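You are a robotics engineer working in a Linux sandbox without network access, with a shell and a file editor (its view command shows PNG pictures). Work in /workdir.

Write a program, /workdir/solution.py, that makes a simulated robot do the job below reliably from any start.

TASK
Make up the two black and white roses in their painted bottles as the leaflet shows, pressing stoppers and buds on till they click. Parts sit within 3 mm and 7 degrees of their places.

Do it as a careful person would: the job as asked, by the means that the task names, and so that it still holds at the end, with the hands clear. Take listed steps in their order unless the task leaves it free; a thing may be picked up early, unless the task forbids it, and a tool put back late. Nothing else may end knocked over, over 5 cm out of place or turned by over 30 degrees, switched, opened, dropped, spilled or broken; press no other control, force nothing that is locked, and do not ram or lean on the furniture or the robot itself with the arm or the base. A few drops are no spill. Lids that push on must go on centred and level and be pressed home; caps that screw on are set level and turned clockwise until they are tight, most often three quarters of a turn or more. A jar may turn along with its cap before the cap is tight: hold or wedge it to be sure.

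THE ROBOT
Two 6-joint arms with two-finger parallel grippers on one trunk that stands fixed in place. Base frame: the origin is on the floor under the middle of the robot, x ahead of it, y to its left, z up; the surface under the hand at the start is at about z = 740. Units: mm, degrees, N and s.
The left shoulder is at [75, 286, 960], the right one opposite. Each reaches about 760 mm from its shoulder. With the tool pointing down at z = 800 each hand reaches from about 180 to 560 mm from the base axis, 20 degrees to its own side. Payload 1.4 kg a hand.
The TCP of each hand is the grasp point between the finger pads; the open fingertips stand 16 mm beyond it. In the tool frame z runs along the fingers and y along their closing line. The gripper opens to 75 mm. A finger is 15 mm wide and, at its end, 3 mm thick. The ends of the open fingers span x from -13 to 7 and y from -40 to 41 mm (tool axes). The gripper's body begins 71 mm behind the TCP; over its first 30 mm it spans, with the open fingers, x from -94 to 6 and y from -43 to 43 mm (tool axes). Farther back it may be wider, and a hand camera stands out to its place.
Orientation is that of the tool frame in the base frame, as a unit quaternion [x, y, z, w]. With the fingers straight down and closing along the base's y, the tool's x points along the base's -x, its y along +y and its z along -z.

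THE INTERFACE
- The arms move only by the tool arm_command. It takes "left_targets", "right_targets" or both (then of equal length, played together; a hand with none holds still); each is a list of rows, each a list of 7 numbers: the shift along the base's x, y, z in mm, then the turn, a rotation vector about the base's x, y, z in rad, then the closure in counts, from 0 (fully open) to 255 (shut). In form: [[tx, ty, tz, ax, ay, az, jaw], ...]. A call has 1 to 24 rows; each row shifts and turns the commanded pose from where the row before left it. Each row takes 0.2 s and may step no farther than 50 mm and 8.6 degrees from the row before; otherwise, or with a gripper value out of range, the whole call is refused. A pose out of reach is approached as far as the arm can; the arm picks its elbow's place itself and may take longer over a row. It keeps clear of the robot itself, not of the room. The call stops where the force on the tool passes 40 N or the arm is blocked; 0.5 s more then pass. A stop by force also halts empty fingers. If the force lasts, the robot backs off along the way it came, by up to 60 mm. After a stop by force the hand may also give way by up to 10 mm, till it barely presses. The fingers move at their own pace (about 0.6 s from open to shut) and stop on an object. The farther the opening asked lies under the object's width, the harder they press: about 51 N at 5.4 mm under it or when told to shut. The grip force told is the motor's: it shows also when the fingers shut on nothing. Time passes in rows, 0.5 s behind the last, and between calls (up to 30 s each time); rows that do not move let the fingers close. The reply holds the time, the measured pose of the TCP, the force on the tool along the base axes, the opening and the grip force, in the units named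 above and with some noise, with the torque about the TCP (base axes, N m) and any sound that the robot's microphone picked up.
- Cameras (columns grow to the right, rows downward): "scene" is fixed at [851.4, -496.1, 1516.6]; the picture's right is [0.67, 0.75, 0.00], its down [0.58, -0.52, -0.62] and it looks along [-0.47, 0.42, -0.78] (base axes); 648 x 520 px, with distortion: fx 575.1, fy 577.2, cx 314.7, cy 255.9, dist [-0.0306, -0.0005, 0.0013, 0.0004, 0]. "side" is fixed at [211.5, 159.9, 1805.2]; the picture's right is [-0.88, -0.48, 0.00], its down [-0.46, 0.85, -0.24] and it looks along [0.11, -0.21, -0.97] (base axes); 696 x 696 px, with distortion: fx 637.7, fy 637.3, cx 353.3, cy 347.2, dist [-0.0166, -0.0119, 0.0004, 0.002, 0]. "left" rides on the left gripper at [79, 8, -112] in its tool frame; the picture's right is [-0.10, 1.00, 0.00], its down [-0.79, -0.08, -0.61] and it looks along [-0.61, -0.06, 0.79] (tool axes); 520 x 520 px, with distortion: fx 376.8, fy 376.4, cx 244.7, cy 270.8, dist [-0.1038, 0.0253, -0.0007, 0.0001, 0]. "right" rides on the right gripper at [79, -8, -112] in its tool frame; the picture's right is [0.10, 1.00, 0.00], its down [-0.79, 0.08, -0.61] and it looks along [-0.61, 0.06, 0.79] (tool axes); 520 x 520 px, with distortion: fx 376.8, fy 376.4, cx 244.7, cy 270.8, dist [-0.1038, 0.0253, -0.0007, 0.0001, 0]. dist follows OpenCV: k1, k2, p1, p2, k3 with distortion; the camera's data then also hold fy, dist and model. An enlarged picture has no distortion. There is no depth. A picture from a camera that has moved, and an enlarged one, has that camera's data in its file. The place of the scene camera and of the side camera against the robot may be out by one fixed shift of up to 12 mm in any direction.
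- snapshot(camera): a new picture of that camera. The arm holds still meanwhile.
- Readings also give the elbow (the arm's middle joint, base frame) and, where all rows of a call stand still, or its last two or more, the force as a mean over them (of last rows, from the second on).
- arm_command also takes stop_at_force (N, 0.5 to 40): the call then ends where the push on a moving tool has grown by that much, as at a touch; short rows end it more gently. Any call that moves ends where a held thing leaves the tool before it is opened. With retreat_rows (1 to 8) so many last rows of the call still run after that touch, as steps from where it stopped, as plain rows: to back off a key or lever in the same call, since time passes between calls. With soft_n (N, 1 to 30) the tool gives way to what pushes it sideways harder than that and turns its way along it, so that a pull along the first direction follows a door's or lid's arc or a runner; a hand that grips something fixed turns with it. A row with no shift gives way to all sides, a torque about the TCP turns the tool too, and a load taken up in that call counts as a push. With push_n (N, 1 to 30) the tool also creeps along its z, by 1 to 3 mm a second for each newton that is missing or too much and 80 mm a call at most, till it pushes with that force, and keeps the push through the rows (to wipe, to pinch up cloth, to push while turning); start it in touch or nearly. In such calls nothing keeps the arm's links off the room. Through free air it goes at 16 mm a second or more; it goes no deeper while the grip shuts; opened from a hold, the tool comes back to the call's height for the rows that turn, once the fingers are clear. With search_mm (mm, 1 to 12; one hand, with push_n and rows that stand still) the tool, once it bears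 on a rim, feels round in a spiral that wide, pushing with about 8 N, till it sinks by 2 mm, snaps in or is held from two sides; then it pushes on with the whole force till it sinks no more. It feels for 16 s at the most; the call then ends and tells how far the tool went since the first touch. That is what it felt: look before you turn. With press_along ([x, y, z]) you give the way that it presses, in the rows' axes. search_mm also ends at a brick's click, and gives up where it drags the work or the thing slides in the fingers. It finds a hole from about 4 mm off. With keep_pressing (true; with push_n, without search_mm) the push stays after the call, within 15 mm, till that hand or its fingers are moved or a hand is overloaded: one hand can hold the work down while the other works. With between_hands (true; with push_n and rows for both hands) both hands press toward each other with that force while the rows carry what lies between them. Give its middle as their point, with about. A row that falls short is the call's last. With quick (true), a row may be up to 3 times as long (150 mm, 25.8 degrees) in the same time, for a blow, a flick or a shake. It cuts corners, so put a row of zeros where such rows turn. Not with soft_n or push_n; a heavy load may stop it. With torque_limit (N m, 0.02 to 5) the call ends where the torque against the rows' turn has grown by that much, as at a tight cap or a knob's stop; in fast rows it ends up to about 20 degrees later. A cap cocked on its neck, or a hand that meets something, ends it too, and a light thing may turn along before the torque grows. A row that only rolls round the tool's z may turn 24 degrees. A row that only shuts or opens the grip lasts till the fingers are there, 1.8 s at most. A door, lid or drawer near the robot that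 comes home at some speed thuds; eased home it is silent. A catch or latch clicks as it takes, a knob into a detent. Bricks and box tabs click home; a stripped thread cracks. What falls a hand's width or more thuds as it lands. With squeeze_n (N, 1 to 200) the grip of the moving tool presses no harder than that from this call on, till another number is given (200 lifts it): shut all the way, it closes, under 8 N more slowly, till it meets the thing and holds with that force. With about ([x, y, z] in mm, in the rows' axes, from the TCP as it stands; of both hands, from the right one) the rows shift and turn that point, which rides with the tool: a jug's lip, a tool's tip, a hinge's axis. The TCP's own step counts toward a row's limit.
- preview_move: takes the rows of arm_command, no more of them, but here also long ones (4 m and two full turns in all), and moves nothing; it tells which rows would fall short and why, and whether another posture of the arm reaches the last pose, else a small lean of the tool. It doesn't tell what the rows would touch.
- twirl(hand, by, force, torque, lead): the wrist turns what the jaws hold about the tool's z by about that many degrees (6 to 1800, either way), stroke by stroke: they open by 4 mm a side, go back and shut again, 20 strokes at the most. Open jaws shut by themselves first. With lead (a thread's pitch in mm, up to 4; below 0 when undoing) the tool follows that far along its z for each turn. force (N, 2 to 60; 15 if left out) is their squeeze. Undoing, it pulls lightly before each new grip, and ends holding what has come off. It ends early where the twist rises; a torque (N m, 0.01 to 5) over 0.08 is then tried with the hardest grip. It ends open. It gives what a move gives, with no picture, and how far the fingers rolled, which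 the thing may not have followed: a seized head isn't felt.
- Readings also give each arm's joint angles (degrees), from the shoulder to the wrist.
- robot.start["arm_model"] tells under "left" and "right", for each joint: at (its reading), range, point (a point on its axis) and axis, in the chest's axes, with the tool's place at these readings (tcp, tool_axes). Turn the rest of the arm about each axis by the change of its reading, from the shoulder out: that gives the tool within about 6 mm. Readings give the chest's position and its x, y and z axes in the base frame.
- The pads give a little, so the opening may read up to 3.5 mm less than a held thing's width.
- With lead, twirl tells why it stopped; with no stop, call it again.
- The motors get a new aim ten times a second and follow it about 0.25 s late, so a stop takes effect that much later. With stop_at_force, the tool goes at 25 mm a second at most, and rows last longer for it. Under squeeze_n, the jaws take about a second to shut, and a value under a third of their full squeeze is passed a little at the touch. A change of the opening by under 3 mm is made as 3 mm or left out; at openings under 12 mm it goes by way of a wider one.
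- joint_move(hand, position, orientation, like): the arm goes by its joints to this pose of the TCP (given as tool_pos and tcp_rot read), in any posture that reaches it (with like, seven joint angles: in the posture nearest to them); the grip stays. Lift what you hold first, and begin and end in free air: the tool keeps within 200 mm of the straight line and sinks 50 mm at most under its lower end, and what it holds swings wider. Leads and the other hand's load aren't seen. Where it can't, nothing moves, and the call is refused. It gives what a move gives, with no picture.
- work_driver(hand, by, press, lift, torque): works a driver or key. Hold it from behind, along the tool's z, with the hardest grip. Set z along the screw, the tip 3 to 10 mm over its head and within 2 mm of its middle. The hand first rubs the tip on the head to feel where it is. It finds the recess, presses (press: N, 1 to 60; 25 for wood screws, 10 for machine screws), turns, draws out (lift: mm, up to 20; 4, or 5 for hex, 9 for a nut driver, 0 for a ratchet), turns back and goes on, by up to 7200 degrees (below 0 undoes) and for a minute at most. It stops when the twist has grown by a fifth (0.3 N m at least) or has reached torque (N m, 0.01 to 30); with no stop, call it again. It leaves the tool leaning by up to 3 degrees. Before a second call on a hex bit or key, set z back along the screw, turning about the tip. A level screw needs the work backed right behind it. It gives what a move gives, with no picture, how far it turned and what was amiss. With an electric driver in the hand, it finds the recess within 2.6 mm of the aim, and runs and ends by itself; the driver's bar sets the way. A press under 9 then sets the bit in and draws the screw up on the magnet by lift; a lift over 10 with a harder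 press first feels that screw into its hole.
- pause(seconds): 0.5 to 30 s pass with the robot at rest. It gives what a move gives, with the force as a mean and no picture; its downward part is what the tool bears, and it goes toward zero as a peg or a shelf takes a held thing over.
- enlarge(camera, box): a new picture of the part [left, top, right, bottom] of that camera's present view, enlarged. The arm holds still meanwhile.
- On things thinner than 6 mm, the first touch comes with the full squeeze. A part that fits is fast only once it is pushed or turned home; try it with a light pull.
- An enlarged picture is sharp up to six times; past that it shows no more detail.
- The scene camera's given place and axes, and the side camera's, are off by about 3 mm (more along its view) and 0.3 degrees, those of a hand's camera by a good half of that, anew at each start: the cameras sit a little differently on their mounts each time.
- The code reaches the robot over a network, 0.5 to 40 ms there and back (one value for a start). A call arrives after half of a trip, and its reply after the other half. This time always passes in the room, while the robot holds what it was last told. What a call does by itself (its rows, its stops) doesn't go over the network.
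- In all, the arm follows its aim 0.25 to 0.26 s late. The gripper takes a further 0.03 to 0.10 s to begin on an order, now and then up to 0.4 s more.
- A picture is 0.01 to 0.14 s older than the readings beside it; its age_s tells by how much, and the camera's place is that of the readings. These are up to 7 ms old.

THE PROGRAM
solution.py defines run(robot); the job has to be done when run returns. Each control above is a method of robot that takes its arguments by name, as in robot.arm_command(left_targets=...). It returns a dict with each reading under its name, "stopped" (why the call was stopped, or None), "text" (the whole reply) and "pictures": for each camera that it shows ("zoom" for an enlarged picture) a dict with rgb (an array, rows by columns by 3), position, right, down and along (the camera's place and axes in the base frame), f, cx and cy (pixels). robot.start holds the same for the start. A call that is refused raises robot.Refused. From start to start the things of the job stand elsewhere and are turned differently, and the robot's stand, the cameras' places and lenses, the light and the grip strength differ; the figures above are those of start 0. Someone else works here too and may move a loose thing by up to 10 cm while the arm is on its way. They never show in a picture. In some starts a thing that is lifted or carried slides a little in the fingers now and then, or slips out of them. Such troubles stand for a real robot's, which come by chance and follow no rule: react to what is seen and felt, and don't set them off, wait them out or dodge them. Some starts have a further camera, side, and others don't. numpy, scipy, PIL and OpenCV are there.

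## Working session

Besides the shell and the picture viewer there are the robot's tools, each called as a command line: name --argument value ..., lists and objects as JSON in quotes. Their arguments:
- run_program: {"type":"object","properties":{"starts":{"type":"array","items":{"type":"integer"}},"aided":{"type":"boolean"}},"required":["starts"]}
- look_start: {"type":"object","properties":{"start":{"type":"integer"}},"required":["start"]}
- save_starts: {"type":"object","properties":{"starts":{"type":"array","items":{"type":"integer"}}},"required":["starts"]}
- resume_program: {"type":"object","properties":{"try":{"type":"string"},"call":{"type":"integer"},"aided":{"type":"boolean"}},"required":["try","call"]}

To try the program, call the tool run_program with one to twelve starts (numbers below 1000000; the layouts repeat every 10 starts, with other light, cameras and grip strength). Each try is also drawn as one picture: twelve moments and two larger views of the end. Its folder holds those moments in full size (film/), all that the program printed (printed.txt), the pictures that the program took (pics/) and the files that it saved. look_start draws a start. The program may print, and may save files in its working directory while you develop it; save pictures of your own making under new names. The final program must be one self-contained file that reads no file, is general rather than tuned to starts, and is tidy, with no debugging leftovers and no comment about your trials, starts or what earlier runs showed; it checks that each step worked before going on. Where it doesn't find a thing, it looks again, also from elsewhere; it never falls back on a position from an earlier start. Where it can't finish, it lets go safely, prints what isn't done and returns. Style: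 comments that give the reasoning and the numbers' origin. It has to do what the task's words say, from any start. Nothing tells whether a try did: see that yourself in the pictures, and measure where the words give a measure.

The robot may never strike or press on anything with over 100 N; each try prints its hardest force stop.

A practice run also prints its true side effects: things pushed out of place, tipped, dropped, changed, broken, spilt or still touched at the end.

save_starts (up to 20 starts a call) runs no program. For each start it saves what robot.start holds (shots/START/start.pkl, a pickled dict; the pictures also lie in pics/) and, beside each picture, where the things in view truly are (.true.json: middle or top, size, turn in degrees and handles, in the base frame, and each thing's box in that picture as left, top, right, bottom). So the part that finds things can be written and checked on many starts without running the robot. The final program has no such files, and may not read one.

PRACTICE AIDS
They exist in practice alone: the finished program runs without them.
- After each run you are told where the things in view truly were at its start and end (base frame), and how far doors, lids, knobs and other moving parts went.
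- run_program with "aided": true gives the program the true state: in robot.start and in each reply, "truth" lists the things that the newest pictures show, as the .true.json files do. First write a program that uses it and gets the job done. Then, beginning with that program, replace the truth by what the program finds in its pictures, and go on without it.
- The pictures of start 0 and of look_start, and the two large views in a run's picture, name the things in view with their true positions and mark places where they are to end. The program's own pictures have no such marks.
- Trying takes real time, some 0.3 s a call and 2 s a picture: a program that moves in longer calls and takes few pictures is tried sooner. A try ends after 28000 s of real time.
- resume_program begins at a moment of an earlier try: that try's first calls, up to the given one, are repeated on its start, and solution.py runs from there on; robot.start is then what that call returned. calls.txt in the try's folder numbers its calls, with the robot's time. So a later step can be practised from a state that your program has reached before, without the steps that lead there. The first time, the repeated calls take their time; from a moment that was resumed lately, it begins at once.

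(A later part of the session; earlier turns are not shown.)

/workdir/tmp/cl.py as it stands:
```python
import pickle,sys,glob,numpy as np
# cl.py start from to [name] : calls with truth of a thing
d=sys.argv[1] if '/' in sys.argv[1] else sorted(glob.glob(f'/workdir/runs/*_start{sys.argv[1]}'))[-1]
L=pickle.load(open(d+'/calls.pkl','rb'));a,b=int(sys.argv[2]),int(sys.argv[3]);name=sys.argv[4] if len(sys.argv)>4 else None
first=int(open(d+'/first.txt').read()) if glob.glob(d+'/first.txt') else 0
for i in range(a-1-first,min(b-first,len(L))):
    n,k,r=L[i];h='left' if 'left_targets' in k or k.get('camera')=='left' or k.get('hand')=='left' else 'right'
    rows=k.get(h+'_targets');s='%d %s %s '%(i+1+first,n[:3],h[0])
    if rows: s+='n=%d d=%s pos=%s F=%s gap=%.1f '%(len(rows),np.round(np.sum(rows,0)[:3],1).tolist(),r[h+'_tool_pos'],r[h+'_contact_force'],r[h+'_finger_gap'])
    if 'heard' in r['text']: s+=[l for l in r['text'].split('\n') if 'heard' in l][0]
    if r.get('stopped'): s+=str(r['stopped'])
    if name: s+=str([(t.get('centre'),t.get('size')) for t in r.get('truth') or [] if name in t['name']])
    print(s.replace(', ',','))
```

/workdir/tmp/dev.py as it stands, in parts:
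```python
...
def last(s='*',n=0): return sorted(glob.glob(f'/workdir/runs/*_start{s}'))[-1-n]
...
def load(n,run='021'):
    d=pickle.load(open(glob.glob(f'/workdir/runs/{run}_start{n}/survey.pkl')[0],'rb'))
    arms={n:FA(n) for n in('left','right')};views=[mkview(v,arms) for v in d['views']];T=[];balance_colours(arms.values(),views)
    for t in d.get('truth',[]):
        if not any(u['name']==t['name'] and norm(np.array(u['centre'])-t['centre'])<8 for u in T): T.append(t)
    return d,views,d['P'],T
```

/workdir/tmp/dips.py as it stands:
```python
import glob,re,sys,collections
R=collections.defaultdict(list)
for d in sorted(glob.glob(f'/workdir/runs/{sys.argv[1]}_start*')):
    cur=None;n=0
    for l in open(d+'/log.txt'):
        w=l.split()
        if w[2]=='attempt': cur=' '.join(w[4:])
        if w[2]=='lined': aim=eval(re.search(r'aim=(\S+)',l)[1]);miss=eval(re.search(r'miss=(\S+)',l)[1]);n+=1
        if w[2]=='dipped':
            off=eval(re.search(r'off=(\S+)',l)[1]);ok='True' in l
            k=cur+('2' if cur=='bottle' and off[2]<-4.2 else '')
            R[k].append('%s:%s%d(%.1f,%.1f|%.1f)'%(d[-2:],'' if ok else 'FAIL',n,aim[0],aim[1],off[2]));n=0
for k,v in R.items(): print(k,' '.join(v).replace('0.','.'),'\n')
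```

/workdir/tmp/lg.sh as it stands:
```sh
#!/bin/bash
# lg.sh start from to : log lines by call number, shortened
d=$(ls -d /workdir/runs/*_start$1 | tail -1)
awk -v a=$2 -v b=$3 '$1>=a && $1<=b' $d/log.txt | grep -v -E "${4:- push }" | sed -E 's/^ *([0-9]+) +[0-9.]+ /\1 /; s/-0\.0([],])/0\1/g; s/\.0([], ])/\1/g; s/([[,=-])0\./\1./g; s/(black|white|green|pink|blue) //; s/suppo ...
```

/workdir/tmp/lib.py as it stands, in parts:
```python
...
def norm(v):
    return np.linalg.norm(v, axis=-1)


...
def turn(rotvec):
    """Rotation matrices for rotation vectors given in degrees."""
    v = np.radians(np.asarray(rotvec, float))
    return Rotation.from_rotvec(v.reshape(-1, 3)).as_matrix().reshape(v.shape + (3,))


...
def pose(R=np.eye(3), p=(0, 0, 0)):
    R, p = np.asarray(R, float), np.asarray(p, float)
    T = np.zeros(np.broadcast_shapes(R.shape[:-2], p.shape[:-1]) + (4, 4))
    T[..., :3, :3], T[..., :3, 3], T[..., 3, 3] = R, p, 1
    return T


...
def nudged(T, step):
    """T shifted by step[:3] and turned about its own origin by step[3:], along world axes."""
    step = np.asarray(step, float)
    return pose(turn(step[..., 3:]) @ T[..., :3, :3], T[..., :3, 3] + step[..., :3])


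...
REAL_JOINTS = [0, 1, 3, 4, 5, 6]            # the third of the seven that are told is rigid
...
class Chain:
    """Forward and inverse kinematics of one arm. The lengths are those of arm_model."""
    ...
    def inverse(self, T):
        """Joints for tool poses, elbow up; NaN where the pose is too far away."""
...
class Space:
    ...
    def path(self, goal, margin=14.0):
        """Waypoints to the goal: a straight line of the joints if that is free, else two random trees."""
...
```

```bash
cd /workdir/tmp && cat > ld.py <<'E'
from dev import *
def trace(d):
    L=pickle.load(open(d+'/calls.pkl','rb'));cmd={};out={'left':[],'right':[]}
    for i,(n,k,r) in enumerate(L,1):
        if n=='joint_move': cmd[k['hand']]=pose(Rotation.from_quat(k['orientation']).as_matrix(),k['position'])
        for h in ('left','right'):
            if h+'_targets' in k and h in cmd:
                C=Chain(1 if h=='left' else -1);Ts=[]
                for row in k[h+'_targets']:
                    cmd[h]=nudged(cmd[h],np.r_[row[:3],np.degrees(row[3:6])]);Ts.append(cmd[h])
                q=np.array(r[h+'_joint angles'])[REAL_JOINTS]
                out[h].append((i,C.inverse(np.array(Ts)),q,r['clock'],r[h+'_joint angles'][2]))
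    return out
if __name__=='__main__':
  for s in sys.argv[1:]:
    o=trace(last(s))
    for h in o:
        R=o[h]
        for a in range(0,len(R),90):
            l=np.array([r[1][-1]-r[2] for r in R[a:a+90]])
            print(s,h,R[a][0],np.nanmedian(l,0).round(2),np.nanpercentile(l,8,0).round(1),np.nanpercentile(l,92,0).round(1))
E
python ld.py 57 50
```

```text
57 left 4 [-0.03 -0.22 -0.17 -0.03  0.01 -0.03] [-0.4 -1.1 -1.  -0.9 -0.8 -0.8] [0.2 1.3 0.8 0.7 0.9 0.5]
57 left 233 [ 0.03 -0.18 -0.09 -0.01 -0.04  0.03] [-0.1 -0.5 -0.7 -0.6 -2.1 -0.6] [0.2 7.2 4.3 7.9 0.5 0.3]
57 left 420 [ 0.01  0.69  0.01  0.74 -0.07  0.03] [-0.1 -0.3 -0.7 -0.1 -2.1 -0.1] [ 0.2  9.6  6.1 11.7  0.6  0.4]
57 left 680 [ 0.01 -0.15 -0.27 -0.   -0.01 -0.  ] [-0.2 -0.8 -1.3 -0.6 -0.7 -0.4] [0.2 1.4 0.4 1.  0.8 0.2]
57 left 998 [ 0.13  0.38  0.04 -0.18  0.57  0.47] [-0.4 -1.1 -1.7 -1.3 -1.  -1.4] [0.7 1.3 1.2 1.7 1.1 1.3]
57 right 3 [ 0.09 -0.15 -0.11  0.02  0.01  0.01] [-0.2 -1.5 -1.4 -0.6 -0.7 -0.7] [0.4 1.3 0.9 1.  0.8 0.8]
57 right 266 [ 0.04 -0.18 -0.11 -0.02  0.07  0.01] [-0.1 -0.6 -0.2 -0.7 -0.1 -0.3] [0.2 0.5 0.5 0.5 0.6 0.2]
57 right 523 [ 0.06  2.12  1.15  1.37  0.52 -0.  ] [-0.1 -0.2 -0.2 -0.  -0.2 -0.2] [ 0.2  8.8  6.7 11.9  4.3  0.1]
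57 right 615 [ 0.1  -0.2   0.51 -0.52  0.12  0.09] [-0.1 -0.8 -0.4 -1.3 -0.2 -0.5] [0.4 1.3 3.1 1.8 1.8 0.5]
57 right 802 [ 0.11 -0.2   0.84 -0.6   0.09  0.02] [-0.  -1.  -0.5 -1.3 -0.2 -0.2] [0.5 1.1 1.3 0.4 0.9 0.5]
57 right 991 [ 0.29 -0.11 -0.51  0.37  0.29 -0.  ] [ 0.1 -0.3 -1.1 -0.   0.  -0.1] [ 0.6  0.6 -0.2  0.6  0.7  0.3]
57 right 1099 [ 0.35 -0.08 -0.52  0.23  0.41  0.  ] [ 0.2 -0.2 -0.9 -0.1  0.1 -0.1] [ 0.6  0.1 -0.3  0.6  0.7  0.2]
57 right 1204 [ 0.43 -0.11 -0.48  0.29  0.34  0.01] [ 0.2 -0.3 -2.  -0.2  0.1 -0.1] [0.7 1.1 0.  1.2 1.1 0.2]
57 right 1315 [ 0.54 -0.26  0.36 -0.19  0.33  0.11] [ 0.3 -1.1 -0.1 -0.5  0.1 -0. ] [ 0.8 -0.1  0.7  0.1  0.7  0.5]
57 right 1418 [ 0.52 -0.28  0.26 -0.33  0.26  0.09] [ 0.3 -0.7 -0.1 -0.6  0.  -0.1] [0.8 0.  0.7 0.  0.6 0.5]
57 right 1523 [ 0.46 -0.21  0.16 -0.19  0.27  0.03] [ 0.2 -1.5 -0.4 -1.2 -0.1 -0.1] [0.9 0.1 1.4 0.4 1.1 0.7]
57 right 1635 [ 0.65 -0.19 -0.5   0.16  0.57  0.04] [ 0.4 -0.3 -1.1 -0.1  0.3 -0.1] [ 1.   0.5 -0.1  0.6  1.   0.3]
57 right 1740 [ 0.61 -0.12 -1.19  0.43  0.51  0.01] [ 0.4 -0.5 -1.9 -0.1  0.2 -0.1] [ 0.9  0.8 -0.3  0.9  0.9  0.3]
57 right 1843 [ 0.67  0.07 -0.96  0.22  0.45  0.04] [ 0.3 -0.9 -2.1 -1.8 -0.1 -0.3] [1.2 1.3 0.9 1.1 1.5 0.9]
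57 right 1994 [ 0.85 -0.08 -0.89  0.16  0.79  0.12] [ 0.6 -0.3 -1.8 -0.4  0.4 -0.1] [ 1.2  0.9 -0.1  0.6  1.3  0.8]
57 right 2096 [ 0.7  -0.11 -1.16  0.23  0.77  0.03] [ 0.4 -0.2 -1.6 -0.1  0.4 -0.1] [ 1.   0.6 -0.5  0.7  1.2  0.5]
57 right 2204 [ 0.63 -0.13 -0.59  0.08  0.78 -0.01] [ 0.3 -0.3 -1.1 -0.7  0.4 -0.1] [ 0.9  0.9 -0.1  0.6  1.2  0.4]
57 right 2309 [ 0.68 -0.22 -0.06 -0.11  0.63  0.13] [ 0.3 -1.5 -1.1 -2.2 -0.1 -0.5] [1.3 1.5 2.5 1.2 1.7 1.2]
57 right 2461 [ 0.92 -0.17 -0.24 -0.01  0.85  0.06] [ 0.7 -0.2 -0.6 -0.1  0.5 -0.1] [ 1.2 -0.  -0.1  0.1  1.2  0.5]
57 right 2564 [ 0.97 -0.17 -0.24 -0.02  0.85  0.05] [ 0.7 -0.2 -1.  -0.1  0.5 -0.1] [ 1.2  0.2 -0.1  0.4  1.3  0.5]
57 right 2669 [ 1.02 -0.11 -0.76  0.16  0.88  0.1 ] [ 0.9 -0.2 -1.2 -0.2  0.4 -0. ] [ 1.3  0.5 -0.4  0.4  1.2  0.5]
50 left 4 [ 0.08 -0.16 -0.12  0.01 -0.01  0.02] [-0.3 -1.4 -0.8 -1.3 -0.7 -0.7] [0.4 1.2 1.1 0.6 0.8 0.8]
50 left 177 [ 0.04 -0.19 -0.12 -0.28  0.01  0.04] [-0.1 -0.4 -0.3 -0.9 -0.4 -0.3] [0.2 0.9 0.1 0.3 0.2 0.4]
50 left 283 [-0.04  1.22  0.34  0.18  0.16 -0.02] [-0.5 -0.7 -0.3 -2.3 -0.4 -0.7] [ 0.4  9.8  7.  15.   3.2  0.5]
50 left 831 [-0.03 -0.14 -0.21  0.01  0.01 -0.01] [-0.2 -0.9 -0.9 -0.6 -0.5 -0.6] [0.4 7.5 4.9 8.6 1.9 0.6]
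50 left 1114 [ 0.01  0.04 -0.49  0.04 -0.    0.04] [-0.3 -0.8 -1.8 -0.8 -0.7 -0.5] [0.3 1.5 0.6 1.1 0.9 0.7]
50 left 1478 [ 0.    0.06 -0.97  0.39 -0.02  0.02] [-0.2 -0.3 -2.  -0.3 -0.6 -0.4] [0.4 1.4 0.3 1.6 0.6 0.6]
50 left 1724 [-0.02  0.55 -0.47  0.29  0.19  0.04] [-0.5 -0.9 -2.4 -1.  -1.  -0.8] [0.5 1.7 0.7 2.  1.  1.1]
50 right 3 [ 0.06 -0.17 -0.13 -0.05 -0.03 -0.  ] [-0.3 -0.5 -1.5 -0.9 -1.2 -0.8] [0.3 1.3 0.9 0.8 1.  0.7]
50 right 365 [ 0.03 -0.19 -0.03 -0.1   0.    0.01] [-0.1 -0.2 -0.1 -0.5 -0.3 -0.2] [ 0.1 -0.1  0.1  0.   0.1  0.2]
50 right 474 [-0.01 -0.19 -0.02 -0.29 -0.02  0.02] [-0.1 -0.3 -0.1 -0.6 -0.3 -0.3] [ 0.1 -0.2  0.3  0.1  0.2  0.3]
50 right 583 [-0.   -0.19  0.01 -0.2   0.03  0.03] [-0.1 -0.4 -0.1 -0.8 -0.1 -0.2] [0.1 1.  0.5 0.1 0.2 0.3]
50 right 693 [ 0.03 -0.12 -0.05 -0.01  0.07  0.  ] [-0.1 -0.8 -0.4 -0.7 -1.  -0.6] [0.2 5.9 3.6 6.5 1.2 0.2]
50 right 912 [ 0.03  1.71  0.23  0.33 -0.09 -0.03] [-0.1 -0.2 -0.4 -0.1 -0.9 -0.4] [ 0.2 10.8  7.2 14.4  0.4  0.1]
50 right 1086 [ 0.05 -0.17  0.73 -0.7   0.18 -0.1 ] [-0.1 -1.1 -0.8 -1.6 -0.7 -1.2] [0.5 1.7 1.8 0.4 1.6 0.2]
50 right 1242 [ 0.   -0.17  0.75 -0.58  0.16 -0.15] [-0.1 -0.9 -1.2 -1.9 -0.1 -1.1] [0.3 1.2 1.9 0.3 1.2 0.1]
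50 right 1393 [ 0.02 -0.16  0.34 -0.32  0.22 -0.09] [-0.1 -1.  -0.2 -1.8 -0.1 -1.1] [0.2 1.  1.6 0.1 1.1 0.1]
50 right 1572 [ 0.04 -0.14 -0.12  0.01  0.24 -0.07] [-0.2 -0.8 -0.6 -0.9 -0.  -1.3] [0.3 1.2 1.1 0.7 1.4 0.1]
50 right 1800 [ 0.    0.25 -0.13 -0.28  0.39 -0.46] [-0.6 -1.  -2.7 -2.3 -0.7 -2.1] [0.6 2.3 2.3 1.5 1.8 0.2]
50 right 2041 [ 0.02 -0.15 -0.13 -0.02  0.27 -0.19] [-0.1 -0.6 -0.4 -0.8 -0.  -0.8] [0.4 1.9 0.5 0.5 1.5 0.1]
```

```bash
cd /workdir/tmp && cat > ld2.py <<'E'
from dev import *
def trace(L,h,f):
    cmd=None;out=[];C=Chain(1 if h=='left' else -1)
    for i,(n,k,r) in enumerate(L,1):
        if n=='joint_move' and k['hand']==h: cmd=pose(Rotation.from_quat(k['orientation']).as_matrix(),k['position'])
        if h+'_targets' in k and cmd is not None:
            for row in k[h+'_targets']:
                a,b=f(np.array(row[:3]),np.array(row[3:6]));cmd=nudged(cmd,np.r_[a,np.degrees(b)])
            out.append(C.inverse(cmd)-np.array(r[h+'_joint angles'])[REAL_JOINTS])
    return np.array(out)
H={'none':lambda a,b:(a,b),'r1,3':lambda a,b:(a.round(1),b.round(3)),'r2,4':lambda a,b:(a.round(2),b.round(4)),'r1,4':lambda a,b:(a.round(1),b.round(4)),
 'r2,3':lambda a,b:(a.round(2),b.round(3)),'drop':lambda a,b:(a*(norm(a)>.5),b*(norm(b)>.002))}
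for s,h in (('57','right'),('50','right'),('57','left')):
    L=pickle.load(open(last(s)+'/calls.pkl','rb'))
    for n,f in H.items():
        o=trace(L,h,f);print(s,h,n,np.nanmedian(o[-100:],0).round(2))
E
python ld2.py; python - <<'E'
import pickle
L=pickle.load(open('/workdir/runs/025_start57/calls.pkl','rb'))
print(L[1699][2]['text']);print([ (i,k) for i,(n,k,r) in enumerate(L,1) if n=='joint_move'][:2]); print([(i,k['hand']) for i,(n,k,r) in enumerate(L,1) if n=='joint_move'])
E
```

```text
57 right none [ 0.98 -0.17 -0.25  0.06  0.85  0.05]
57 right r1,3 [ 0.95  1.4  -2.88  2.72  2.33 -1.48]
57 right r2,4 [ 0.9  -0.22 -0.05 -0.08  0.67  0.11]
57 right r1,4 [ 0.09 -0.27  0.12 -0.24  0.22 -0.54]
57 right r2,3 [ 1.74  1.49 -3.14  2.98  2.77 -0.82]
57 right drop [ 0.64 -1.38  2.14 -3.19 -0.82  0.68]
50 right none [ 0.   -0.08 -0.13 -0.02  0.25 -0.19]
50 right r1,3 [ 0.15  0.82 -2.83  2.56  0.46  0.37]
50 right r2,4 [ 0.08 -0.09  0.17 -0.37  0.43 -0.16]
50 right r1,4 [ 0.18 -0.05 -0.85  0.43  0.47 -0.05]
50 right r2,3 [ 0.02  0.9  -2.01  1.9   0.38  0.28]
50 right drop [ -0.18  -4.73  11.01 -13.27  -2.28   1.17]
57 left none [ 0.02 -0.1  -0.21 -0.03 -0.02  0.03]
57 left r1,3 [-0.08  0.23 -0.46  0.49 -0.18  0.89]
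57 left r2,4 [ 0.04 -0.05 -0.22  0.03  0.04 -0.01]
57 left r1,4 [ 0.09 -0.39  0.34 -0.37  0.09  0.07]
57 left r2,3 [-0.15  0.54 -1.07  0.84 -0.23  0.81]
57 left drop [ 0.65 -0.22 -0.2   0.27  1.7   0.26]
clock: 2536.4
left_tool_pos: [394.5, 78.3, 979.6]
left_tcp_rot: [-0.267, 0.744, -0.602, 0.11]
left_contact_force: [0.0, 0.3, 0.8]
left_torque: [0.04, 0.0, 0.02]
left_finger_gap: 33.4
left_finger_force: 0.1
left_joint angles: [11.5, 6.9, 0.0, 142.7, -38.3, 43.6, 83.6]
left_elbow: [111.0, 290.1, 1222.1]
right_tool_pos: [434.7, -0.5, 1006.3]
right_tcp_rot: [-0.25, 0.929, 0.084, 0.26]
right_contact_force: [0.7, 0.8, -0.7]
right_torque: [-0.02, -0.01, 0.0]
right_finger_gap: 20.9
right_finger_force: 9.2
right_joint angles: [39.0, 27.5, 0.0, 67.2, 53.8, 93.3, 8.0]
right_elbow: [170.1, -210.8, 1193.9]
right joints allow a turn about the tool's z of: [110.0, -130.0]
chest position: [0.0, -0.1, 960.0]
chest axes: [[1.0, 0.0, 0.0], [0.0, 1.0, 0.0], [0.0, 0.0, 1.0]]
stops so far: 2
[(1, {'hand': 'left', 'position': [300.0510134916273, 404.9813841655656, 972.1257338523377], 'orientation': [-0.004153315668224417, 0.9999909185672475, 0.0009351299571030455, -0.0001956628629106097], 'like': [-20.289087851054067, 6.708393321348951, 0.0, 99.27457583173795, 74.00135309650813, 90.10835019257455, -19.813166171818636]}), (2, {'hand': 'right', 'position': [214.72204969975076, -509.0173965083368, 1007.4889367193782], 'orientation': [0.005912216056527979, 0.9999560424684041, -0.007266949547594339, 0.0003876551316538788], 'like': [-46.202361201383695, 3.2720951688538427, 0.0, 94.97443644680939, 81.12487171154449, 90.54800083137985, -45.52785539266149]})]
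[(1, 'left'), (2, 'right'), (413, 'left'), (439, 'left'), (463, 'left')]
```

```bash
cd /workdir/tmp && cat > ld2.py <<'E'
from dev import *
def rows_of(L,h):
    ev=[]
    for i,(n,k,r) in enumerate(L,1):
        if n=='joint_move' and k['hand']==h: ev.append(('j',pose(Rotation.from_quat(k['orientation']).as_matrix(),k['position'])))
        if h+'_targets' in k: ev.append(('r',np.array(k[h+'_targets'])[:,:6],np.array(r[h+'_joint angles'])[REAL_JOINTS]))
    return ev
def trace(ev,h,f,g=None):
    cmd=None;Ts=[];qs=[];C=Chain(1 if h=='left' else -1)
    for e in ev:
        if e[0]=='j': cmd=e[1].copy();continue
        a,b=f(e[1][:,:3],e[1][:,3:]);cmd=cmd.copy()
        for R in turn(np.degrees(b)): cmd[:3,:3]=R@cmd[:3,:3]
        cmd[:3,3]+=a.sum(0)
        if g: cmd=g(cmd)
        if len(a)<7 and norm(a.sum(0))<6: Ts.append(cmd);qs.append(e[2])
    return C.inverse(np.array(Ts))-qs
I=lambda a,b:(a,b)
def gq(n,m):
    def g(T):
        q=Rotation.from_matrix(T[:3,:3]).as_quat().round(m);return pose(Rotation.from_quat(q).as_matrix(),T[:3,3].round(n))
    return g
H={'none':(I,),'r1,-':(lambda a,b:(a.round(1),b),),'r1,4':(lambda a,b:(a.round(1),b.round(4)),),'r1,5':(lambda a,b:(a.round(1),b.round(5)),),'r2,-':(lambda a,b:(a.round(2),b),),'r-,4':(lambda a,b:(a,b.round(4)),),
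 'q1,4':(I,gq(1,4)),'q1,5':(I,gq(1,5)),'q2,4':(I,gq(2,4)),'q1,9':(I,gq(1,9)),'q9,4':(I,gq(9,4))}
E={(s,h):rows_of(pickle.load(open(last(s)+'/calls.pkl','rb')),h) for s in ('57','50','51','56','59') for h in ('left','right')}
for n,f in H.items():
    M=[]
    for (s,h),ev in E.items():
        o=trace(ev,h,*f);M+=[np.nanmedian(o[a:a+60],0) for a in range(0,len(o)-30,60)]
    print(n,np.sqrt(np.mean((np.array(M)-[0,-.17,-.12,0,0,0])**2,0)).round(2))
E
python ld2.py
```

```text
none [0.34 0.08 0.42 0.22 0.31 0.06]
r1,- [0.1  0.21 0.38 0.32 0.17 0.27]
r1,4 [0.09 0.21 0.34 0.29 0.13 0.27]
r1,5 [0.1  0.21 0.38 0.32 0.17 0.27]
r2,- [0.34 0.08 0.38 0.22 0.31 0.06]
r-,4 [0.32 0.08 0.42 0.24 0.25 0.08]
q1,4 [0.45 0.25 0.67 0.36 0.42 0.21]
q1,5 [0.43 0.22 0.6  0.29 0.36 0.13]
q2,4 [0.36 0.13 0.51 0.31 0.38 0.12]
q1,9 [0.43 0.22 0.6  0.28 0.35 0.13]
q9,4 [0.36 0.13 0.51 0.31 0.38 0.12]
```

```bash
cd /workdir && for s in 52 54 55 56 58 59; do echo == $s; tmp/lg.sh $s 0 3000 | grep -E "settled ok=False" | cut -c1-70 | head -9; done; cd tmp; python dips.py 025 | tail -30
```

```text
== 52
199 settled ok=False miss=[-.8,-.8,-.9,-.8,.6,.5] 
216 settled ok=False miss=[-.6,1.4,.9,.2,.4,-.2] 
233 settled ok=False miss=[.4,2.3,.4,.3,.5,-.1] 
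250 settled ok=False miss=[-.7,.1,-.5,.1,1.3,-.6] 
== 54
173 settled ok=False miss=[-.7,.1,-.5,.1,.5,-.4] 
232 settled ok=False miss=[-.8,1.9,-.1,-.2,.1,-.1] 
== 55
117 settled ok=False miss=[.2,-.2,.4,-.1,.1,-.1] 
302 settled ok=False miss=[-.6,-.3,-.5,-.4,.6,.1] 
460 settled ok=False miss=[-.6,.4,-2.5,-.6,-.3,.4] 
477 settled ok=False miss=[0,1.3,-1.7,1,.2,-.4] 
494 settled ok=False miss=[-1.8,.6,-8.8,.1,.1,.2] 
512 settled ok=False miss=[.1,-.6,-1,.6,-1,1] 
== 56
276 settled ok=False miss=[-.7,.3,-.1,-.8,.2,1.1] 
293 settled ok=False miss=[-.7,.7,.3,-.6,.1,1.2] 
847 settled ok=False miss=[-.7,-.2,1.5,.6,1.2,.9] 
1022 settled ok=False miss=[1,1.2,.6,-.6,.2,.2] 
1182 settled ok=False miss=[2.3,-.9,0,-.6,-.2,-.1] 
1260 settled ok=False miss=[-1.2,1,.2,.1,.8,1.2] 
1333 settled ok=False miss=[1.2,-.6,2,.2,-.5,-.1] 
== 58
116 settled ok=False miss=[.5,1.5,-1.1,.5,.3,0] 
143 settled ok=False miss=[.4,.2,.2,.2,.4,-.1] 
218 settled ok=False miss=[-.6,.2,-.4,0,.4,.5] 
284 settled ok=False miss=[-.9,1,-.8,.6,.2,-1.2] 
== 59
116 settled ok=False miss=[-2.5,2.5,.1,.2,.7,.2] 
133 settled ok=False miss=[1.1,-1.2,.3,-.6,0,.1] 
150 settled ok=False miss=[-.1,1.3,.4,-.2,.4,.1] 
167 settled ok=False miss=[-.3,.8,0,-.5,.3,0] 
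257 settled ok=False miss=[-.7,.2,-.5,.2,.1,.4] 
330 settled ok=False miss=[-.1,.7,.5,.3,.2,.3] 
963 settled ok=False miss=[1.1,.6,-1.9,.5,-.3,.4] 
1233 settled ok=False miss=[.5,-.2,.6,-.1,.6,.3] 
name plate 50:3(-.2,-.1|-5.0) 51:4(-.2,.2|-3.7) 52:1(.3,-.1|-5.0) 53:3(.1,.1|-5.8) 54:1(.1,-.1|-4.5) 55:1(-.1,-.1|-5.6) 56:3(-.1,.0|-9.6) 57:3(.1,.2|-8.7) 58:3(-.0,.1|-5.2) 59:5(-.4,.1|-4.7) 

bottle 50:1(-.7,.1|-2.6) 50:2(-.8,.7|-2.6) 50:6(-.4,-.2|-3.8) 50:6(-.5,.5|-3.6) 50:FAIL6(-.1,-.8|1.0) 50:3(-.2,.1|-3.7) 51:1(.7,.5|-3.3) 51:1(-.3,-.2|-3.4) 52:1(-.2,-.4|-3.6) 54:1(.1,-.7|-4.0) 54:1(-.1,-.1|-3.3) 55:2(-.3,.2|-1.8) 56:1(.1,-.3|-3.6) 56:2(-.1,-.6|-2.7) 57:1(.3,.6|-2.1) 59:3(.1,.5|-3.9) 59:1(.4,-.6|-3.7) 

bottle2 50:4(.1,-.1|-9.0) 50:4(-.1,.3|-9.2) 51:4(-.3,-.2|-1.9) 51:1(.1,.1|-8.9) 52:4(-.3,.1|-9.4) 54:2(-.1,.1|-13.0) 55:1(.3,-.2|-4.5) 55:1(.1,-.1|-9.8) 55:3(-.0,.2|-1.0) 56:1(.1,.3|-1.2) 56:3(.1,.4|-1.9) 57:4(.2,-.1|-9.7) 57:1(.4,-.6|-6.1) 57:3(.0,-.2|-11.4) 58:1(.8,.4|-4.6) 58:1(-.3,-.1|-14.1) 58:1(.2,-.8|-4.3) 59:2(-.3,.2|-9.1) 59:3(.2,.3|-11.0) 

stopper stem 50:1(-.2,-.0|-6.4) 50:1(.5,-.1|-8.9) 51:1(-.1,-.6|-4.5) 51:1(-.3,.3|-5.1) 55:1(-.3,.7|-4.1) 55:FAIL1(-.2,.1|-2.3) 55:4(.4,-.3|-5.1) 56:2(-.1,-.2|-7.2) 56:2(.0,-.3|-6.8) 57:3(.1,.2|-4.5) 57:2(.2,.3|-5.6) 59:2(-.3,-.3|-5.5) 59:2(-.0,.6|-3.8) 

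leaf sprig 50:4(-.0,-.4|-6.4) 50:5(-.9,-.0|-6.3) 51:1(-.4,-.2|-5.2) 51:1(-.3,-.7|-4.3) 56:2(-.3,-.9|-9.0) 56:1(.1,.2|-7.6) 57:4(.4,-.7|-6.5) 57:FAIL7(-.7,-.5|-.7) 57:1(.3,-.2|-1.9) 59:1(-.3,.1|-4.0) 59:1(-.1,.4|-3.7) 

sleeve 50:1(-.1,-.2|-4.6) 50:2(-.6,.2|-9.1) 51:1(.2,-.2|-9.9) 51:1(-.5,.1|-5.2) 56:1(-.1,-.2|-9.0) 56:1(.1,-.2|-8.0) 57:4(-.5,-.5|-5.2) 57:30(.5,-.8|-1.9) 59:2(-.0,-.8|-4.0) 59:1(.2,-.5|-6.8) 

calyx 50:3(.3,.4|-4.8) 50:2(.1,-.0|-4.9) 51:1(.3,.1|-6.8) 51:1(-.1,-.5|-4.7) 56:1(.0,-.1|-3.8) 56:3(-.2,.3|-7.0) 59:1(.4,.4|-6.2) 59:1(-.1,-.7|-3.5) 

large cup 50:3(.6,.1|-8.3) 50:1(-.2,-.0|-1.5) 51:1(-.1,.3|-6.7) 51:2(.5,.2|-8.6) 56:1(-.7,-.1|-9.5) 56:1(-.3,-.6|-4.3) 59:1(.2,-.1|-4.5) 59:2(.3,-.7|-5.4) 

medium cup 50:3(-.1,-.4|-5.2) 50:2(.1,.1|-5.2) 51:3(.1,-.0|-7.6) 51:2(.2,.8|-9.8) 56:4(.3,.6|-7.9) 56:5(.7,.3|-5.0) 56:2(-.3,.2|-8.1) 56:4(-.7,-.6|-6.0) 56:1(-.1,-.3|-7.5) 56:1(-.2,-.5|-1.4) 59:1(-.0,.2|-7.8) 59:1(-.1,.3|-4.6) 

small cup 50:2(.2,-.4|-4.6) 51:3(.6,.2|-4.1) 51:1(-.0,-.6|-8.3) 59:2(.3,.1|-7.5) 59:1(-.1,.4|-5.5) 

bud 51:1(.3,-.2|-8.8) 51:FAIL2(.6,.7|1.3) 51:2(-.1,.2|-4.1) 51:4(-.5,.3|-8.6) 51:2(-.5,.2|-5.0) 51:3(.3,.3|-8.2) 59:1(-.4,-.2|-4.7) 
```

```bash
cd /workdir && grep -l -i -E "dither|decay|degauss|wiggle|shake" tmp/*.py tmp/src_old/* tmp/src_023/* 2>/dev/null; ls runs | sed 's/_start.*//' | uniq -c | tr '\n' ' '; wc -l tmp/e*.py; head -40 tmp/e6.py | cut -c1-220
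```

```text
tmp/e3.py
      1 002       1 003       1 004       1 005       1 006       3 007       1 008       1 009       2 010       1 011       1 012       1 013       1 014      10 015       3 016       1 017       1 018       1 019       1 020      10 021       1 022       4 023       1 024_play44       1 024_play46      10 025    47 tmp/e1.py
   11 tmp/e10.py
   16 tmp/e11.py
   15 tmp/e12.py
   38 tmp/e2.py
   24 tmp/e3.py
   36 tmp/e4.py
    8 tmp/e4run.py
   41 tmp/e5.py
   20 tmp/e6.py
    6 tmp/e7.py
   26 tmp/e8.py
   36 tmp/e9.py
    9 tmp/ed.py
   25 tmp/em.py
   41 tmp/em2.py
    8 tmp/env.py
  407 total
import pickle
LOG=[]
def run(robot):
    a=Arm(robot,'left');o=Arm(robot,'right')
    o.go([np.array([-25,-5,95,75,90,-25.])],0)
    rng=np.random.default_rng(0);out=[]
    for i in range(40):
        while True:
            R=about(Z,rng.uniform(-90,60))@about(Y,rng.uniform(-40,5))@FLIP
            T=pose(R,[rng.uniform(330,480),rng.uniform(-50,300),rng.choice([900,960])])
            q=a.errors.joints(T)
            if Space(a,[]).within_limits(q):break
        a.go([a.errors.joints(shifted(T,[0,0,20]))],0)
        a.go([q],3)
        n=len(LOG);e0=step_to(a.tool,T)
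        ok=a.settle(T,Z*10,(.5,.5,1.2))
        e=step_to(a.tool,T);a.play([],5);e2=step_to(a.tool,T)
        out.append((ok,len(LOG)-n,e0,e,e2,a.q))
        LOG.append(None)
    pickle.dump((LOG,out),open('log.pkl','wb'))
```

```bash
cd /workdir && cat tmp/e3.py | cut -c1-250; ls runs/00[3-6]* | head -40; cat runs/005*/printed.txt | head -40 | cut -c1-200
```

```text
import pickle
def run(robot):
    a=Arm(robot,'left')
    q=a.ideal.inverse(pose(about(Y,-25)@FLIP,[420,60,960]))
    a.play([q],5)
    log=[]
    def P(tag,q0):
        log.append((tag,a.q-q0,a.told-a.q,a.ideal.forward(a.q)[:3,3]))
    # pulses of growing size on all joints
    for sg in (1,-1,1,-1):
        for amp in np.r_[np.arange(.8,2.3,.1)]:
            q0=a.q.copy();c=a.centred()
            a.play([c+sg*amp*(a.LAG_UP+a.LAG_DOWN)/2,c],1)
            P(('pulse',sg*amp),q0)
    # decaying dither round a target
    rng=np.random.default_rng(0)
    for mode in (0,1,2):
      for i in range(12):
        t=q+rng.uniform(-1,1,6);c=t+(a.LAG_UP-a.LAG_DOWN)/2;b=(a.LAG_UP+a.LAG_DOWN)/2
        if mode==0: a.play([c+(-1)**k*s*b for k,s in enumerate(np.linspace(3,.8,20))]+[c],3)
        if mode==1: a.play([c+(-1)**k*s*b for k,s in enumerate([2.]*20)]+[c+b,c],2)
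        if mode==2: a.play([t+a.lead(t-a.q)],5)
        P(('dither',mode),t)
    pickle.dump(log,open('log.pkl','wb'))
runs/003_start0:
calls.txt
film
film.png
pics
printed.txt
solution.py

runs/004_start6:
calls.txt
film
film.png
pics
printed.txt
solution.py

runs/005_start6:
calls.txt
film
film.png
pics
printed.txt
solution.py

runs/006_start6:
calls.txt
film
film.png
pics
printed.txt
solution.py
4.96 times; it has an f, cx and cy of its own
4.98 times; it has an f, cx and cy of its own
4.98 times; it has an f, cx and cy of its own
4.93 times; it has an f, cx and cy of its own
4.95 times; it has an f, cx and cy of its own
4.96 times; it has an f, cx and cy of its own
```

```bash
cd /workdir && ls runs/00[7-9]*/*.pkl runs/01[0-4]*/*.pkl; grep -l "decaying dither" runs/*/solution.py; python - <<'E'
import pickle,glob,numpy as np,subprocess
np.set_printoptions(precision=2,suppress=True,linewidth=200)
f=subprocess.getoutput('grep -l "decaying dither" /workdir/runs/*/solution.py').split()[0].replace('solution.py','log.pkl')
L=pickle.load(open(f,'rb'))
for m in range(3):
    e=np.array([l[1] for l in L if l[0]==('dither',m)]);print(m,e.mean(0),e.std(0))
for l in L[:30]: print(l[0][1].round(1),l[1])
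E
```

```text
runs/007_start1/ba.pkl
runs/007_start1/log.pkl
runs/007_start14/ba.pkl
runs/007_start14/log.pkl
runs/007_start6/ba.pkl
runs/007_start6/log.pkl
runs/008_start6/log.pkl
runs/009_start6/log.pkl
runs/010_start0/survey.pkl
runs/010_start6/survey.pkl
runs/011_start6/survey.pkl
runs/012_start6/close.pkl
runs/012_start6/survey.pkl
runs/013_start6/log.pkl
runs/014_start1/log.pkl
runs/009_start6/solution.py
0 [ 0.08 -0.15  0.01  0.08  0.07  0.15] [0.1  0.22 0.22 0.16 0.11 0.12]
1 [ 0.04 -0.38 -0.07  0.03  0.03  0.06] [0.14 0.18 0.32 0.18 0.08 0.11]
2 [-0.02  0.1  -0.16  0.08  0.05  0.11] [0.16 0.18 0.45 0.34 0.13 0.18]
0.8 [ 0.02 -0.09  0.02  0.01 -0.11 -0.1 ]
0.9 [ 0.08  0.02 -0.02  0.05  0.01  0.03]
1.0 [-0.   -0.01  0.03 -0.05  0.   -0.  ]
1.1 [-0.04  0.01 -0.   -0.01  0.01 -0.02]
1.2 [ 0.01 -0.01  0.01  0.01 -0.    0.  ]
1.3 [ 0.05 -0.01 -0.    0.01 -0.01  0.02]
1.4 [ 0.07 -0.01 -0.04  0.06  0.01  0.03]
1.5 [-0.04 -0.03 -0.01  0.23  0.01  0.05]
1.6 [-0.05  0.    0.01  0.    0.06  0.09]
1.7 [-0.08  0.03  0.03  0.01  0.02  0.01]
1.8 [-0.06 -0.    0.    0.1  -0.01 -0.01]
1.9 [ 0.01 -0.    0.    0.   -0.    0.01]
2.0 [ 0.06 -0.    0.45  0.03  0.11  0.15]
2.1 [ 0.11 -0.01  0.3   0.04  0.13  0.17]
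2.2 [ 0.12  0.    0.5  -0.02  0.09  0.13]
-0.8 [ 0.01  0.01  0.   -0.01 -0.    0.  ]
-0.9 [ 0.01 -0.01 -0.    0.01 -0.    0.  ]
-1.0 [-0.14 -0.   -0.01 -0.01 -0.02 -0.01]
-1.1 [-0.04 -0.01 -0.    0.    0.01  0.02]
-1.2 [ 0.04 -0.02 -0.01  0.01 -0.   -0.03]
-1.3 [-0.07 -0.25  0.06 -0.07  0.03 -0.  ]
-1.4 [ 0.17 -0.04 -0.04 -0.1  -0.02  0.02]
-1.5 [ 0.08  0.   -0.   -0.    0.01  0.03]
-1.6 [-0.01 -0.    0.    0.    0.   -0.  ]
-1.7 [ 0.   -0.02 -0.01  0.01  0.   -0.  ]
-1.8 [-0.03 -0.11  0.   -0.01  0.   -0.02]
-1.9 [-0.2   0.02 -0.02 -0.32 -0.08 -0.21]
-2.0 [-0.31 -0.09  0.02 -0.1  -0.03 -0.24]
-2.1 [-0.13 -0.3   0.01 -0.07 -0.09 -0.19]
-2.2 [ 0.13 -0.14  0.01 -0.42 -0.04  0.03]
```

```bash
cd /workdir/tmp && cat > tm.py <<'E'
import pickle,glob,sys,os,numpy as np,re,collections
for d in sorted(glob.glob('/workdir/runs/%s_start*'%sys.argv[1])):
    L=pickle.load(open(d+'/calls.pkl','rb'));mv=0;pics=0
    for n,k,r in L:
        rows=k.get('left_targets') or k.get('right_targets')
        if rows: mv+=len(rows)*.2+.5
        pics+=n in('snapshot','enlarge')
    ck=[r['clock'] for n,k,r in L if 'clock' in r]
    t=[os.path.getmtime(f) for f in glob.glob(d+'/ov/*.jpg')]
    print(d[-2:],len(L),'pics',pics,'clock',round(ck[-1]),'motion',round(mv),'rest',round(ck[-1]-mv),'real',round(max(t)-min(t)))
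E
python tm.py 025; nproc; head -5 /workdir/runs/025_start59/calls.txt | cut -c1-200; ls /workdir/runs/025_start59/pics | wc -l; du -sh /workdir/runs; df -h /workdir | tail -1
```

```text
50 2125 pics 449 clock 3596 motion 3184 rest 411 real 4417
51 1887 pics 394 clock 3163 motion 2880 rest 283 real 4909
52 262 pics 70 clock 474 motion 416 rest 58 real 397
53 542 pics 235 clock 1156 motion 931 rest 225 real 128
54 242 pics 74 clock 419 motion 360 rest 59 real 296
55 976 pics 295 clock 1844 motion 1567 rest 277 real 1088
56 1450 pics 315 clock 2439 motion 2169 rest 270 real 2999
57 2696 pics 445 clock 4114 motion 3752 rest 362 real 5083
58 286 pics 78 clock 490 motion 424 rest 66 real 390
59 1701 pics 366 clock 2899 motion 2639 rest 260 real 4016
2
1 0.8 s joint_move
2 1.5 s joint_move
3 3.2 s arm_command
4 6.1 s arm_command
5 6.1 s snapshot
740
6.7G	/workdir/runs
/dev/vda        252G  8.2G   73G  11% /
```

```bash
cd /workdir && tmp/lg.sh 56 985 1110 | cut -c1-200; python tmp/cl.py 56 1030 1064 "large" | cut -c1-220
```

```text
986 compare large cup S[[.62,.56],[.66,.67],[.59,.67]] V[[.73,.6],[.17,.15],[.11,.06]] fits=1 moved=[-1.1,2.1,.8,.5,.1,.3] host=[-1.1,1.6,.6,.2,.3,0] slip=[.6,-.7,1.8] #91
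986 check large cup off=[.1,.4,.2,.3,-.1,0] tilt=.5 
986 attempt medium cup 
991 inspect medium cup S[.61] moved=[1.6,1.1,-.4] tilt=.2 #92
991 plan medium cup arm=left pitch=-27.7 width=42.7 opening=58.7 drop=6.5 cost=18 goal=[427.5,44.6,952.8] tilt=.6 
993 approach medium cup S.54 V[.62] moved=[-.2,.4,-.1,.2,.2,-.4] #93
997 at grasp miss=[-.8,-.4,-.3,.7,-.4,-.1] 
998 shut gap=40.8 grip=11.8 
1000 grip medium cup S[.53,.53] V[.51] moved=[-1.4,.1,.5,-.3,.3,-.2] gap=40.8 #94
1007 compare medium cup S[[.69,.66],[.8,.63],[.62,.72]] V[[.53,.33],[.09,.15],[.56,.52]] fits=2 moved=[-2,5.2,-7.6,1.1,.8,.2] host=[.5,2.4,-.7,-.2,.2,0] slip=[-.8,-1,-2.1] #95
1022 settled ok=False miss=[1,1.2,.6,-.6,.2,.2] 
1024 compare medium cup S[[.62,.66],[.72,.66],[.58,.66]] V[[.52,.32],[.1,.13],[.55,.51]] fits=1 moved=[-.1,.1,0,.1,0,0] host=[.2,-.3,.2,0,0,0] slip=[-.3,0,-.3] #96
1024 lined miss=[.7,1.7,2.9,-.5,.2,0] aim=[.8,1.6,0] 
1030 settled ok=True miss=[-.1,-.1,.9,-.8,-.1,-.9] 
1032 compare medium cup S[[.62,.59],[.72,.59],[.49,.64]] V[[.52,.32],[.1,.13],[.56,.52]] fits=1 moved=[-.1,.3,.2,-.1,0,0] host=[-.9,-1,.3,0,0,0] slip=[0,.1,.1] #97
1032 lined miss=[.6,1.3,3.3,-.9,0,0] aim=[.7,1.2,0] 
1038 settled ok=True miss=[-.3,-.1,.4,-.5,-.2,-.4] 
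1040 compare medium cup S[[.61,.57],[.73,.66],[.57,.64]] V[[.51,.31],[.11,.1],[.56,.5]] fits=1 moved=[.1,-.3,-.1,0,-.1,0] host=[1,.8,0,0,0,0] slip=[.1,-.2,-.1] #98
1040 lined miss=[-1.3,-1.3,2.7,-.4,-.3,0] aim=[-1.2,-1.3,0] 
1043 settled ok=True miss=[-.2,-.3,0,.1,-.8,-.5] 
1045 compare medium cup S[[.59,.64],[.71,.67],[.58,.55]] V[[.51,.31],[.1,.11],[.57,.49]] fits=1 moved=[-.1,.3,.1,.1,.1,0] host=[-.6,-.6,.1,0,0,0] slip=[-.2,.3,.1] #99
1045 lined miss=[.2,.6,2.5,.1,-.7,0] aim=[.3,.6,0] 
1046 dipped force=[-3.4,.6,-1] off=[.9,1.5,-7.9,.8,.6,0] passed=True 
1048 down force=[6.5,-4.6,2.1] off=[-.8,-.8,-3.3,.1,.3,-.4] 
1054 compare medium cup S[[.09,.05],[.24,.81],[.01,.05]] V[[.53,.63],[.19,.21],[.65,.58]] fits=2 moved=[.4,1.2,-3.9,-2.1,1,-2.6] host=[1,-.3,-.1,-.5,-.1,0] slip=[-1.4,-.6,-.6] #100
1057 compare medium cup S[[.12,.03,.06],[.27,.8,.18],[.01,.03,.04]] V[[.53,.62,.48],[.18,.23,.14],[.67,.63,.6]] fits=2 moved=[1.5,.8,-4.4,.1,-2.2,1.9] host=[.6,-.1,.9,-.4,-.1,0] slip=[-1.3,-1.7,-.4] #
1057 TROUBLE what=the medium cup is not where it should be 
1057 attempt medium cup 
1030 arm l n=2 d=[0.0,0.0,0.0] pos=[430.4,54.1,1015.9] F=[4.0,-2.6,2.0] gap=40.8 [([432.0,47.0,959.0],[55.0,55.0,27.0]),([432.0,-57.0,939.0],[55.0,55.0,27.0])]
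1031 enl l [([432.0,47.0,959.0],[55.0,55.0,27.0]),([432.0,-57.0,939.0],[55.0,55.0,27.0])]
1032 enl r [([432.0,47.0,959.0],[55.0,55.0,27.0]),([432.0,-57.0,939.0],[55.0,55.0,27.0])]
1033 arm l n=5 d=[-2.7,-2.3,-2.3] pos=[430.0,53.4,1015.5] F=[1.4,0.3,0.5] gap=40.8 [([432.0,47.0,959.0],[55.0,55.0,27.0]),([432.0,-57.0,939.0],[55.0,55.0,27.0])]
1034 arm l n=3 d=[0.1,0.2,0.2] pos=[428.7,51.0,1015.5] F=[0.2,-1.5,0.7] gap=40.8 [([432.0,47.0,959.0],[55.0,55.0,27.0]),([432.0,-57.0,939.0],[55.0,55.0,27.0])]
1035 arm l n=5 d=[-0.2,-0.3,-0.2] pos=[429.4,52.4,1015.4] F=[0.7,-0.1,1.1] gap=40.8 [([432.0,47.0,959.0],[55.0,55.0,27.0]),([432.0,-57.0,939.0],[55.0,55.0,27.0])]
1036 arm l n=5 d=[-0.6,-0.8,0.1] pos=[428.7,51.7,1015.5] F=[1.4,-1.1,1.3] gap=40.8 [([432.0,47.0,959.0],[55.0,55.0,27.0]),([432.0,-57.0,939.0],[55.0,55.0,27.0])]
1037 arm l n=3 d=[-0.3,-0.4,0.1] pos=[428.5,51.1,1015.5] F=[2.3,-1.9,3.3] gap=40.8 [([432.0,47.0,959.0],[55.0,55.0,27.0]),([432.0,-57.0,939.0],[55.0,55.0,27.0])]
1038 arm l n=2 d=[0.0,0.0,0.0] pos=[428.5,51.1,1015.5] F=[3.6,-3.0,2.2] gap=40.8 [([432.0,47.0,959.0],[55.0,55.0,27.0]),([432.0,-57.0,939.0],[55.0,55.0,27.0])]
1039 enl l [([432.0,47.0,959.0],[55.0,55.0,27.0]),([432.0,-57.0,939.0],[55.0,55.0,27.0])]
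1040 enl r [([432.0,47.0,959.0],[55.0,55.0,27.0]),([432.0,-57.0,939.0],[55.0,55.0,27.0])]
1041 arm l n=5 d=[1.7,2.6,-0.3] pos=[428.9,52.0,1015.3] F=[1.8,-1.9,3.2] gap=40.8 [([432.0,47.0,959.0],[55.0,55.0,27.0]),([432.0,-57.0,939.0],[55.0,55.0,27.0])]
1042 arm l n=5 d=[0.8,1.0,-0.1] pos=[429.8,53.2,1015.1] F=[2.0,-0.6,1.2] gap=40.8 [([432.0,47.0,959.0],[55.0,55.0,27.0]),([432.0,-57.0,939.0],[55.0,55.0,27.0])]
1043 arm l n=2 d=[0.0,0.0,0.0] pos=[429.8,53.2,1015.1] F=[2.5,-0.9,1.0] gap=40.8 [([432.0,47.0,959.0],[55.0,55.0,27.0]),([432.0,-57.0,939.0],[55.0,55.0,27.0])]
1044 enl l [([432.0,47.0,959.0],[55.0,55.0,27.0]),([432.0,-57.0,939.0],[55.0,55.0,27.0])]
1045 enl r [([432.0,47.0,959.0],[55.0,55.0,27.0]),([432.0,-57.0,939.0],[55.0,55.0,27.0])]
1046 arm l n=5 d=[0.8,-2.5,-17.6] pos=[430.7,52.4,1004.5] F=[-3.4,0.6,-1.0] gap=40.8 [([432.0,47.0,960.0],[55.0,55.0,27.0]),([432.0,-57.0,939.0],[55.0,55.0,27.0])]
1047 arm l n=3 d=[-0.4,1.4,7.2] pos=[430.7,52.6,1004.9] F=[2.7,-1.5,0.7] gap=40.8 [([432.0,47.0,960.0],[55.0,55.0,27.0]),([432.0,-57.0,939.0],[55.0,55.0,27.0])]
1048 arm l n=6 d=[-2.3,-0.8,-4.3] pos=[429.7,51.9,991.2] F=[6.5,-4.6,2.1] gap=40.8 [([432.0,47.0,960.0],[55.0,55.0,27.0]),([432.0,-57.0,939.0],[55.0,55.0,27.0])]
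1049 arm l n=3 d=[0.4,-1.0,-9.7] pos=[429.5,51.4,990.7] F=[1.0,-0.4,0.2] gap=40.8 [([432.0,47.0,959.0],[55.0,55.0,27.0]),([432.0,-57.0,939.0],[55.0,55.0,27.0])]
1050 arm l n=4 d=[0.0,0.0,0.0] pos=[429.6,51.7,990.5] F=[0.7,-0.1,0.0] gap=43.2 [([432.0,47.0,960.0],[55.0,55.0,27.0]),([432.0,-57.0,939.0],[55.0,55.0,27.0])]
1051 arm l n=10 d=[-8.1,19.3,48.0] pos=[423.3,69.3,1024.3] F=[1.0,-2.2,-1.4] gap=43.2 [([426.0,63.0,993.0],[55.0,55.0,27.0]),([432.0,-57.0,939.0],[55.0,55.0,27.0])]
1052 arm r n=11 d=[16.5,-59.6,7.0] pos=[362.1,-5.8,996.2] F=[-0.6,0.0,-3.5] gap=74.8 [([426.0,64.0,994.0],[55.0,55.0,27.0]),([432.0,-57.0,939.0],[55.0,55.0,27.0])]
1053 enl r [([426.0,64.0,994.0],[55.0,55.0,27.0]),([432.0,-57.0,939.0],[55.0,55.0,27.0])]
1054 enl l [([426.0,64.0,994.0],[55.0,55.0,27.0]),([432.0,-57.0,939.0],[55.0,55.0,27.0])]
1055 arm r n=11 d=[-47.0,59.1,8.1] pos=[316.4,51.9,1016.5] F=[0.7,-7.6,-0.3] gap=74.8 [([427.0,64.0,994.0],[55.0,55.0,27.0]),([432.0,-57.0,939.0],[55.0,55.0,27.0])]
1056 enl r [([427.0,64.0,994.0],[55.0,55.0,27.0]),([432.0,-57.0,939.0],[55.0,55.0,27.0])]
1057 enl l [([427.0,64.0,995.0],[55.0,55.0,27.0]),([432.0,-57.0,939.0],[55.0,55.0,27.0])]
1058 arm r n=24 d=[-32.8,-478.1,42.9] pos=[280.5,-424.9,1056.3] F=[-3.0,1.1,-5.1] gap=74.8 [([427.0,64.0,996.0],[55.0,55.0,27.0]),([432.0,-57.0,939.0],[55.0,55.0,27.0])]
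1059 arm r n=3 d=[9.4,-8.3,-13.1] pos=[292.0,-433.7,1044.0] F=[-2.1,2.2,-3.8] gap=74.8 [([427.0,64.0,996.0],[55.0,55.0,27.0]),([432.0,-57.0,939.0],[55.0,55.0,27.0])]
1060 arm l n=17 d=[-22.4,115.7,-98.0] pos=[403.4,183.4,935.2] F=[4.6,-1.8,0.4] gap=63.8 heard: thud,thud[([467.0,120.0,762.0],[55.0,55.0,27.0]),([432.0,-57.0,939.0],[55.0,55.0,27.0])]
1061 sna l [([467.0,120.0,762.0],[55.0,55.0,27.0]),([432.0,-57.0,939.0],[55.0,55.0,27.0])]
1062 arm l n=10 d=[-159.4,-65.5,-5.3] pos=[240.9,124.6,935.5] F=[3.7,-2.2,2.3] gap=63.8 [([467.0,120.0,762.0],[55.0,55.0,27.0]),([432.0,-57.0,939.0],[55.0,55.0,27.0])]
1063 sna l [([467.0,120.0,762.0],[55.0,55.0,27.0]),([432.0,-57.0,939.0],[55.0,55.0,27.0])]
1064 arm l n=13 d=[43.0,-39.8,51.5] pos=[281.0,82.5,988.5] F=[-3.5,3.9,-2.8] gap=63.8 [([467.0,120.0,762.0],[55.0,55.0,27.0]),([432.0,-57.0,939.0],[55.0,55.0,27.0])]
```

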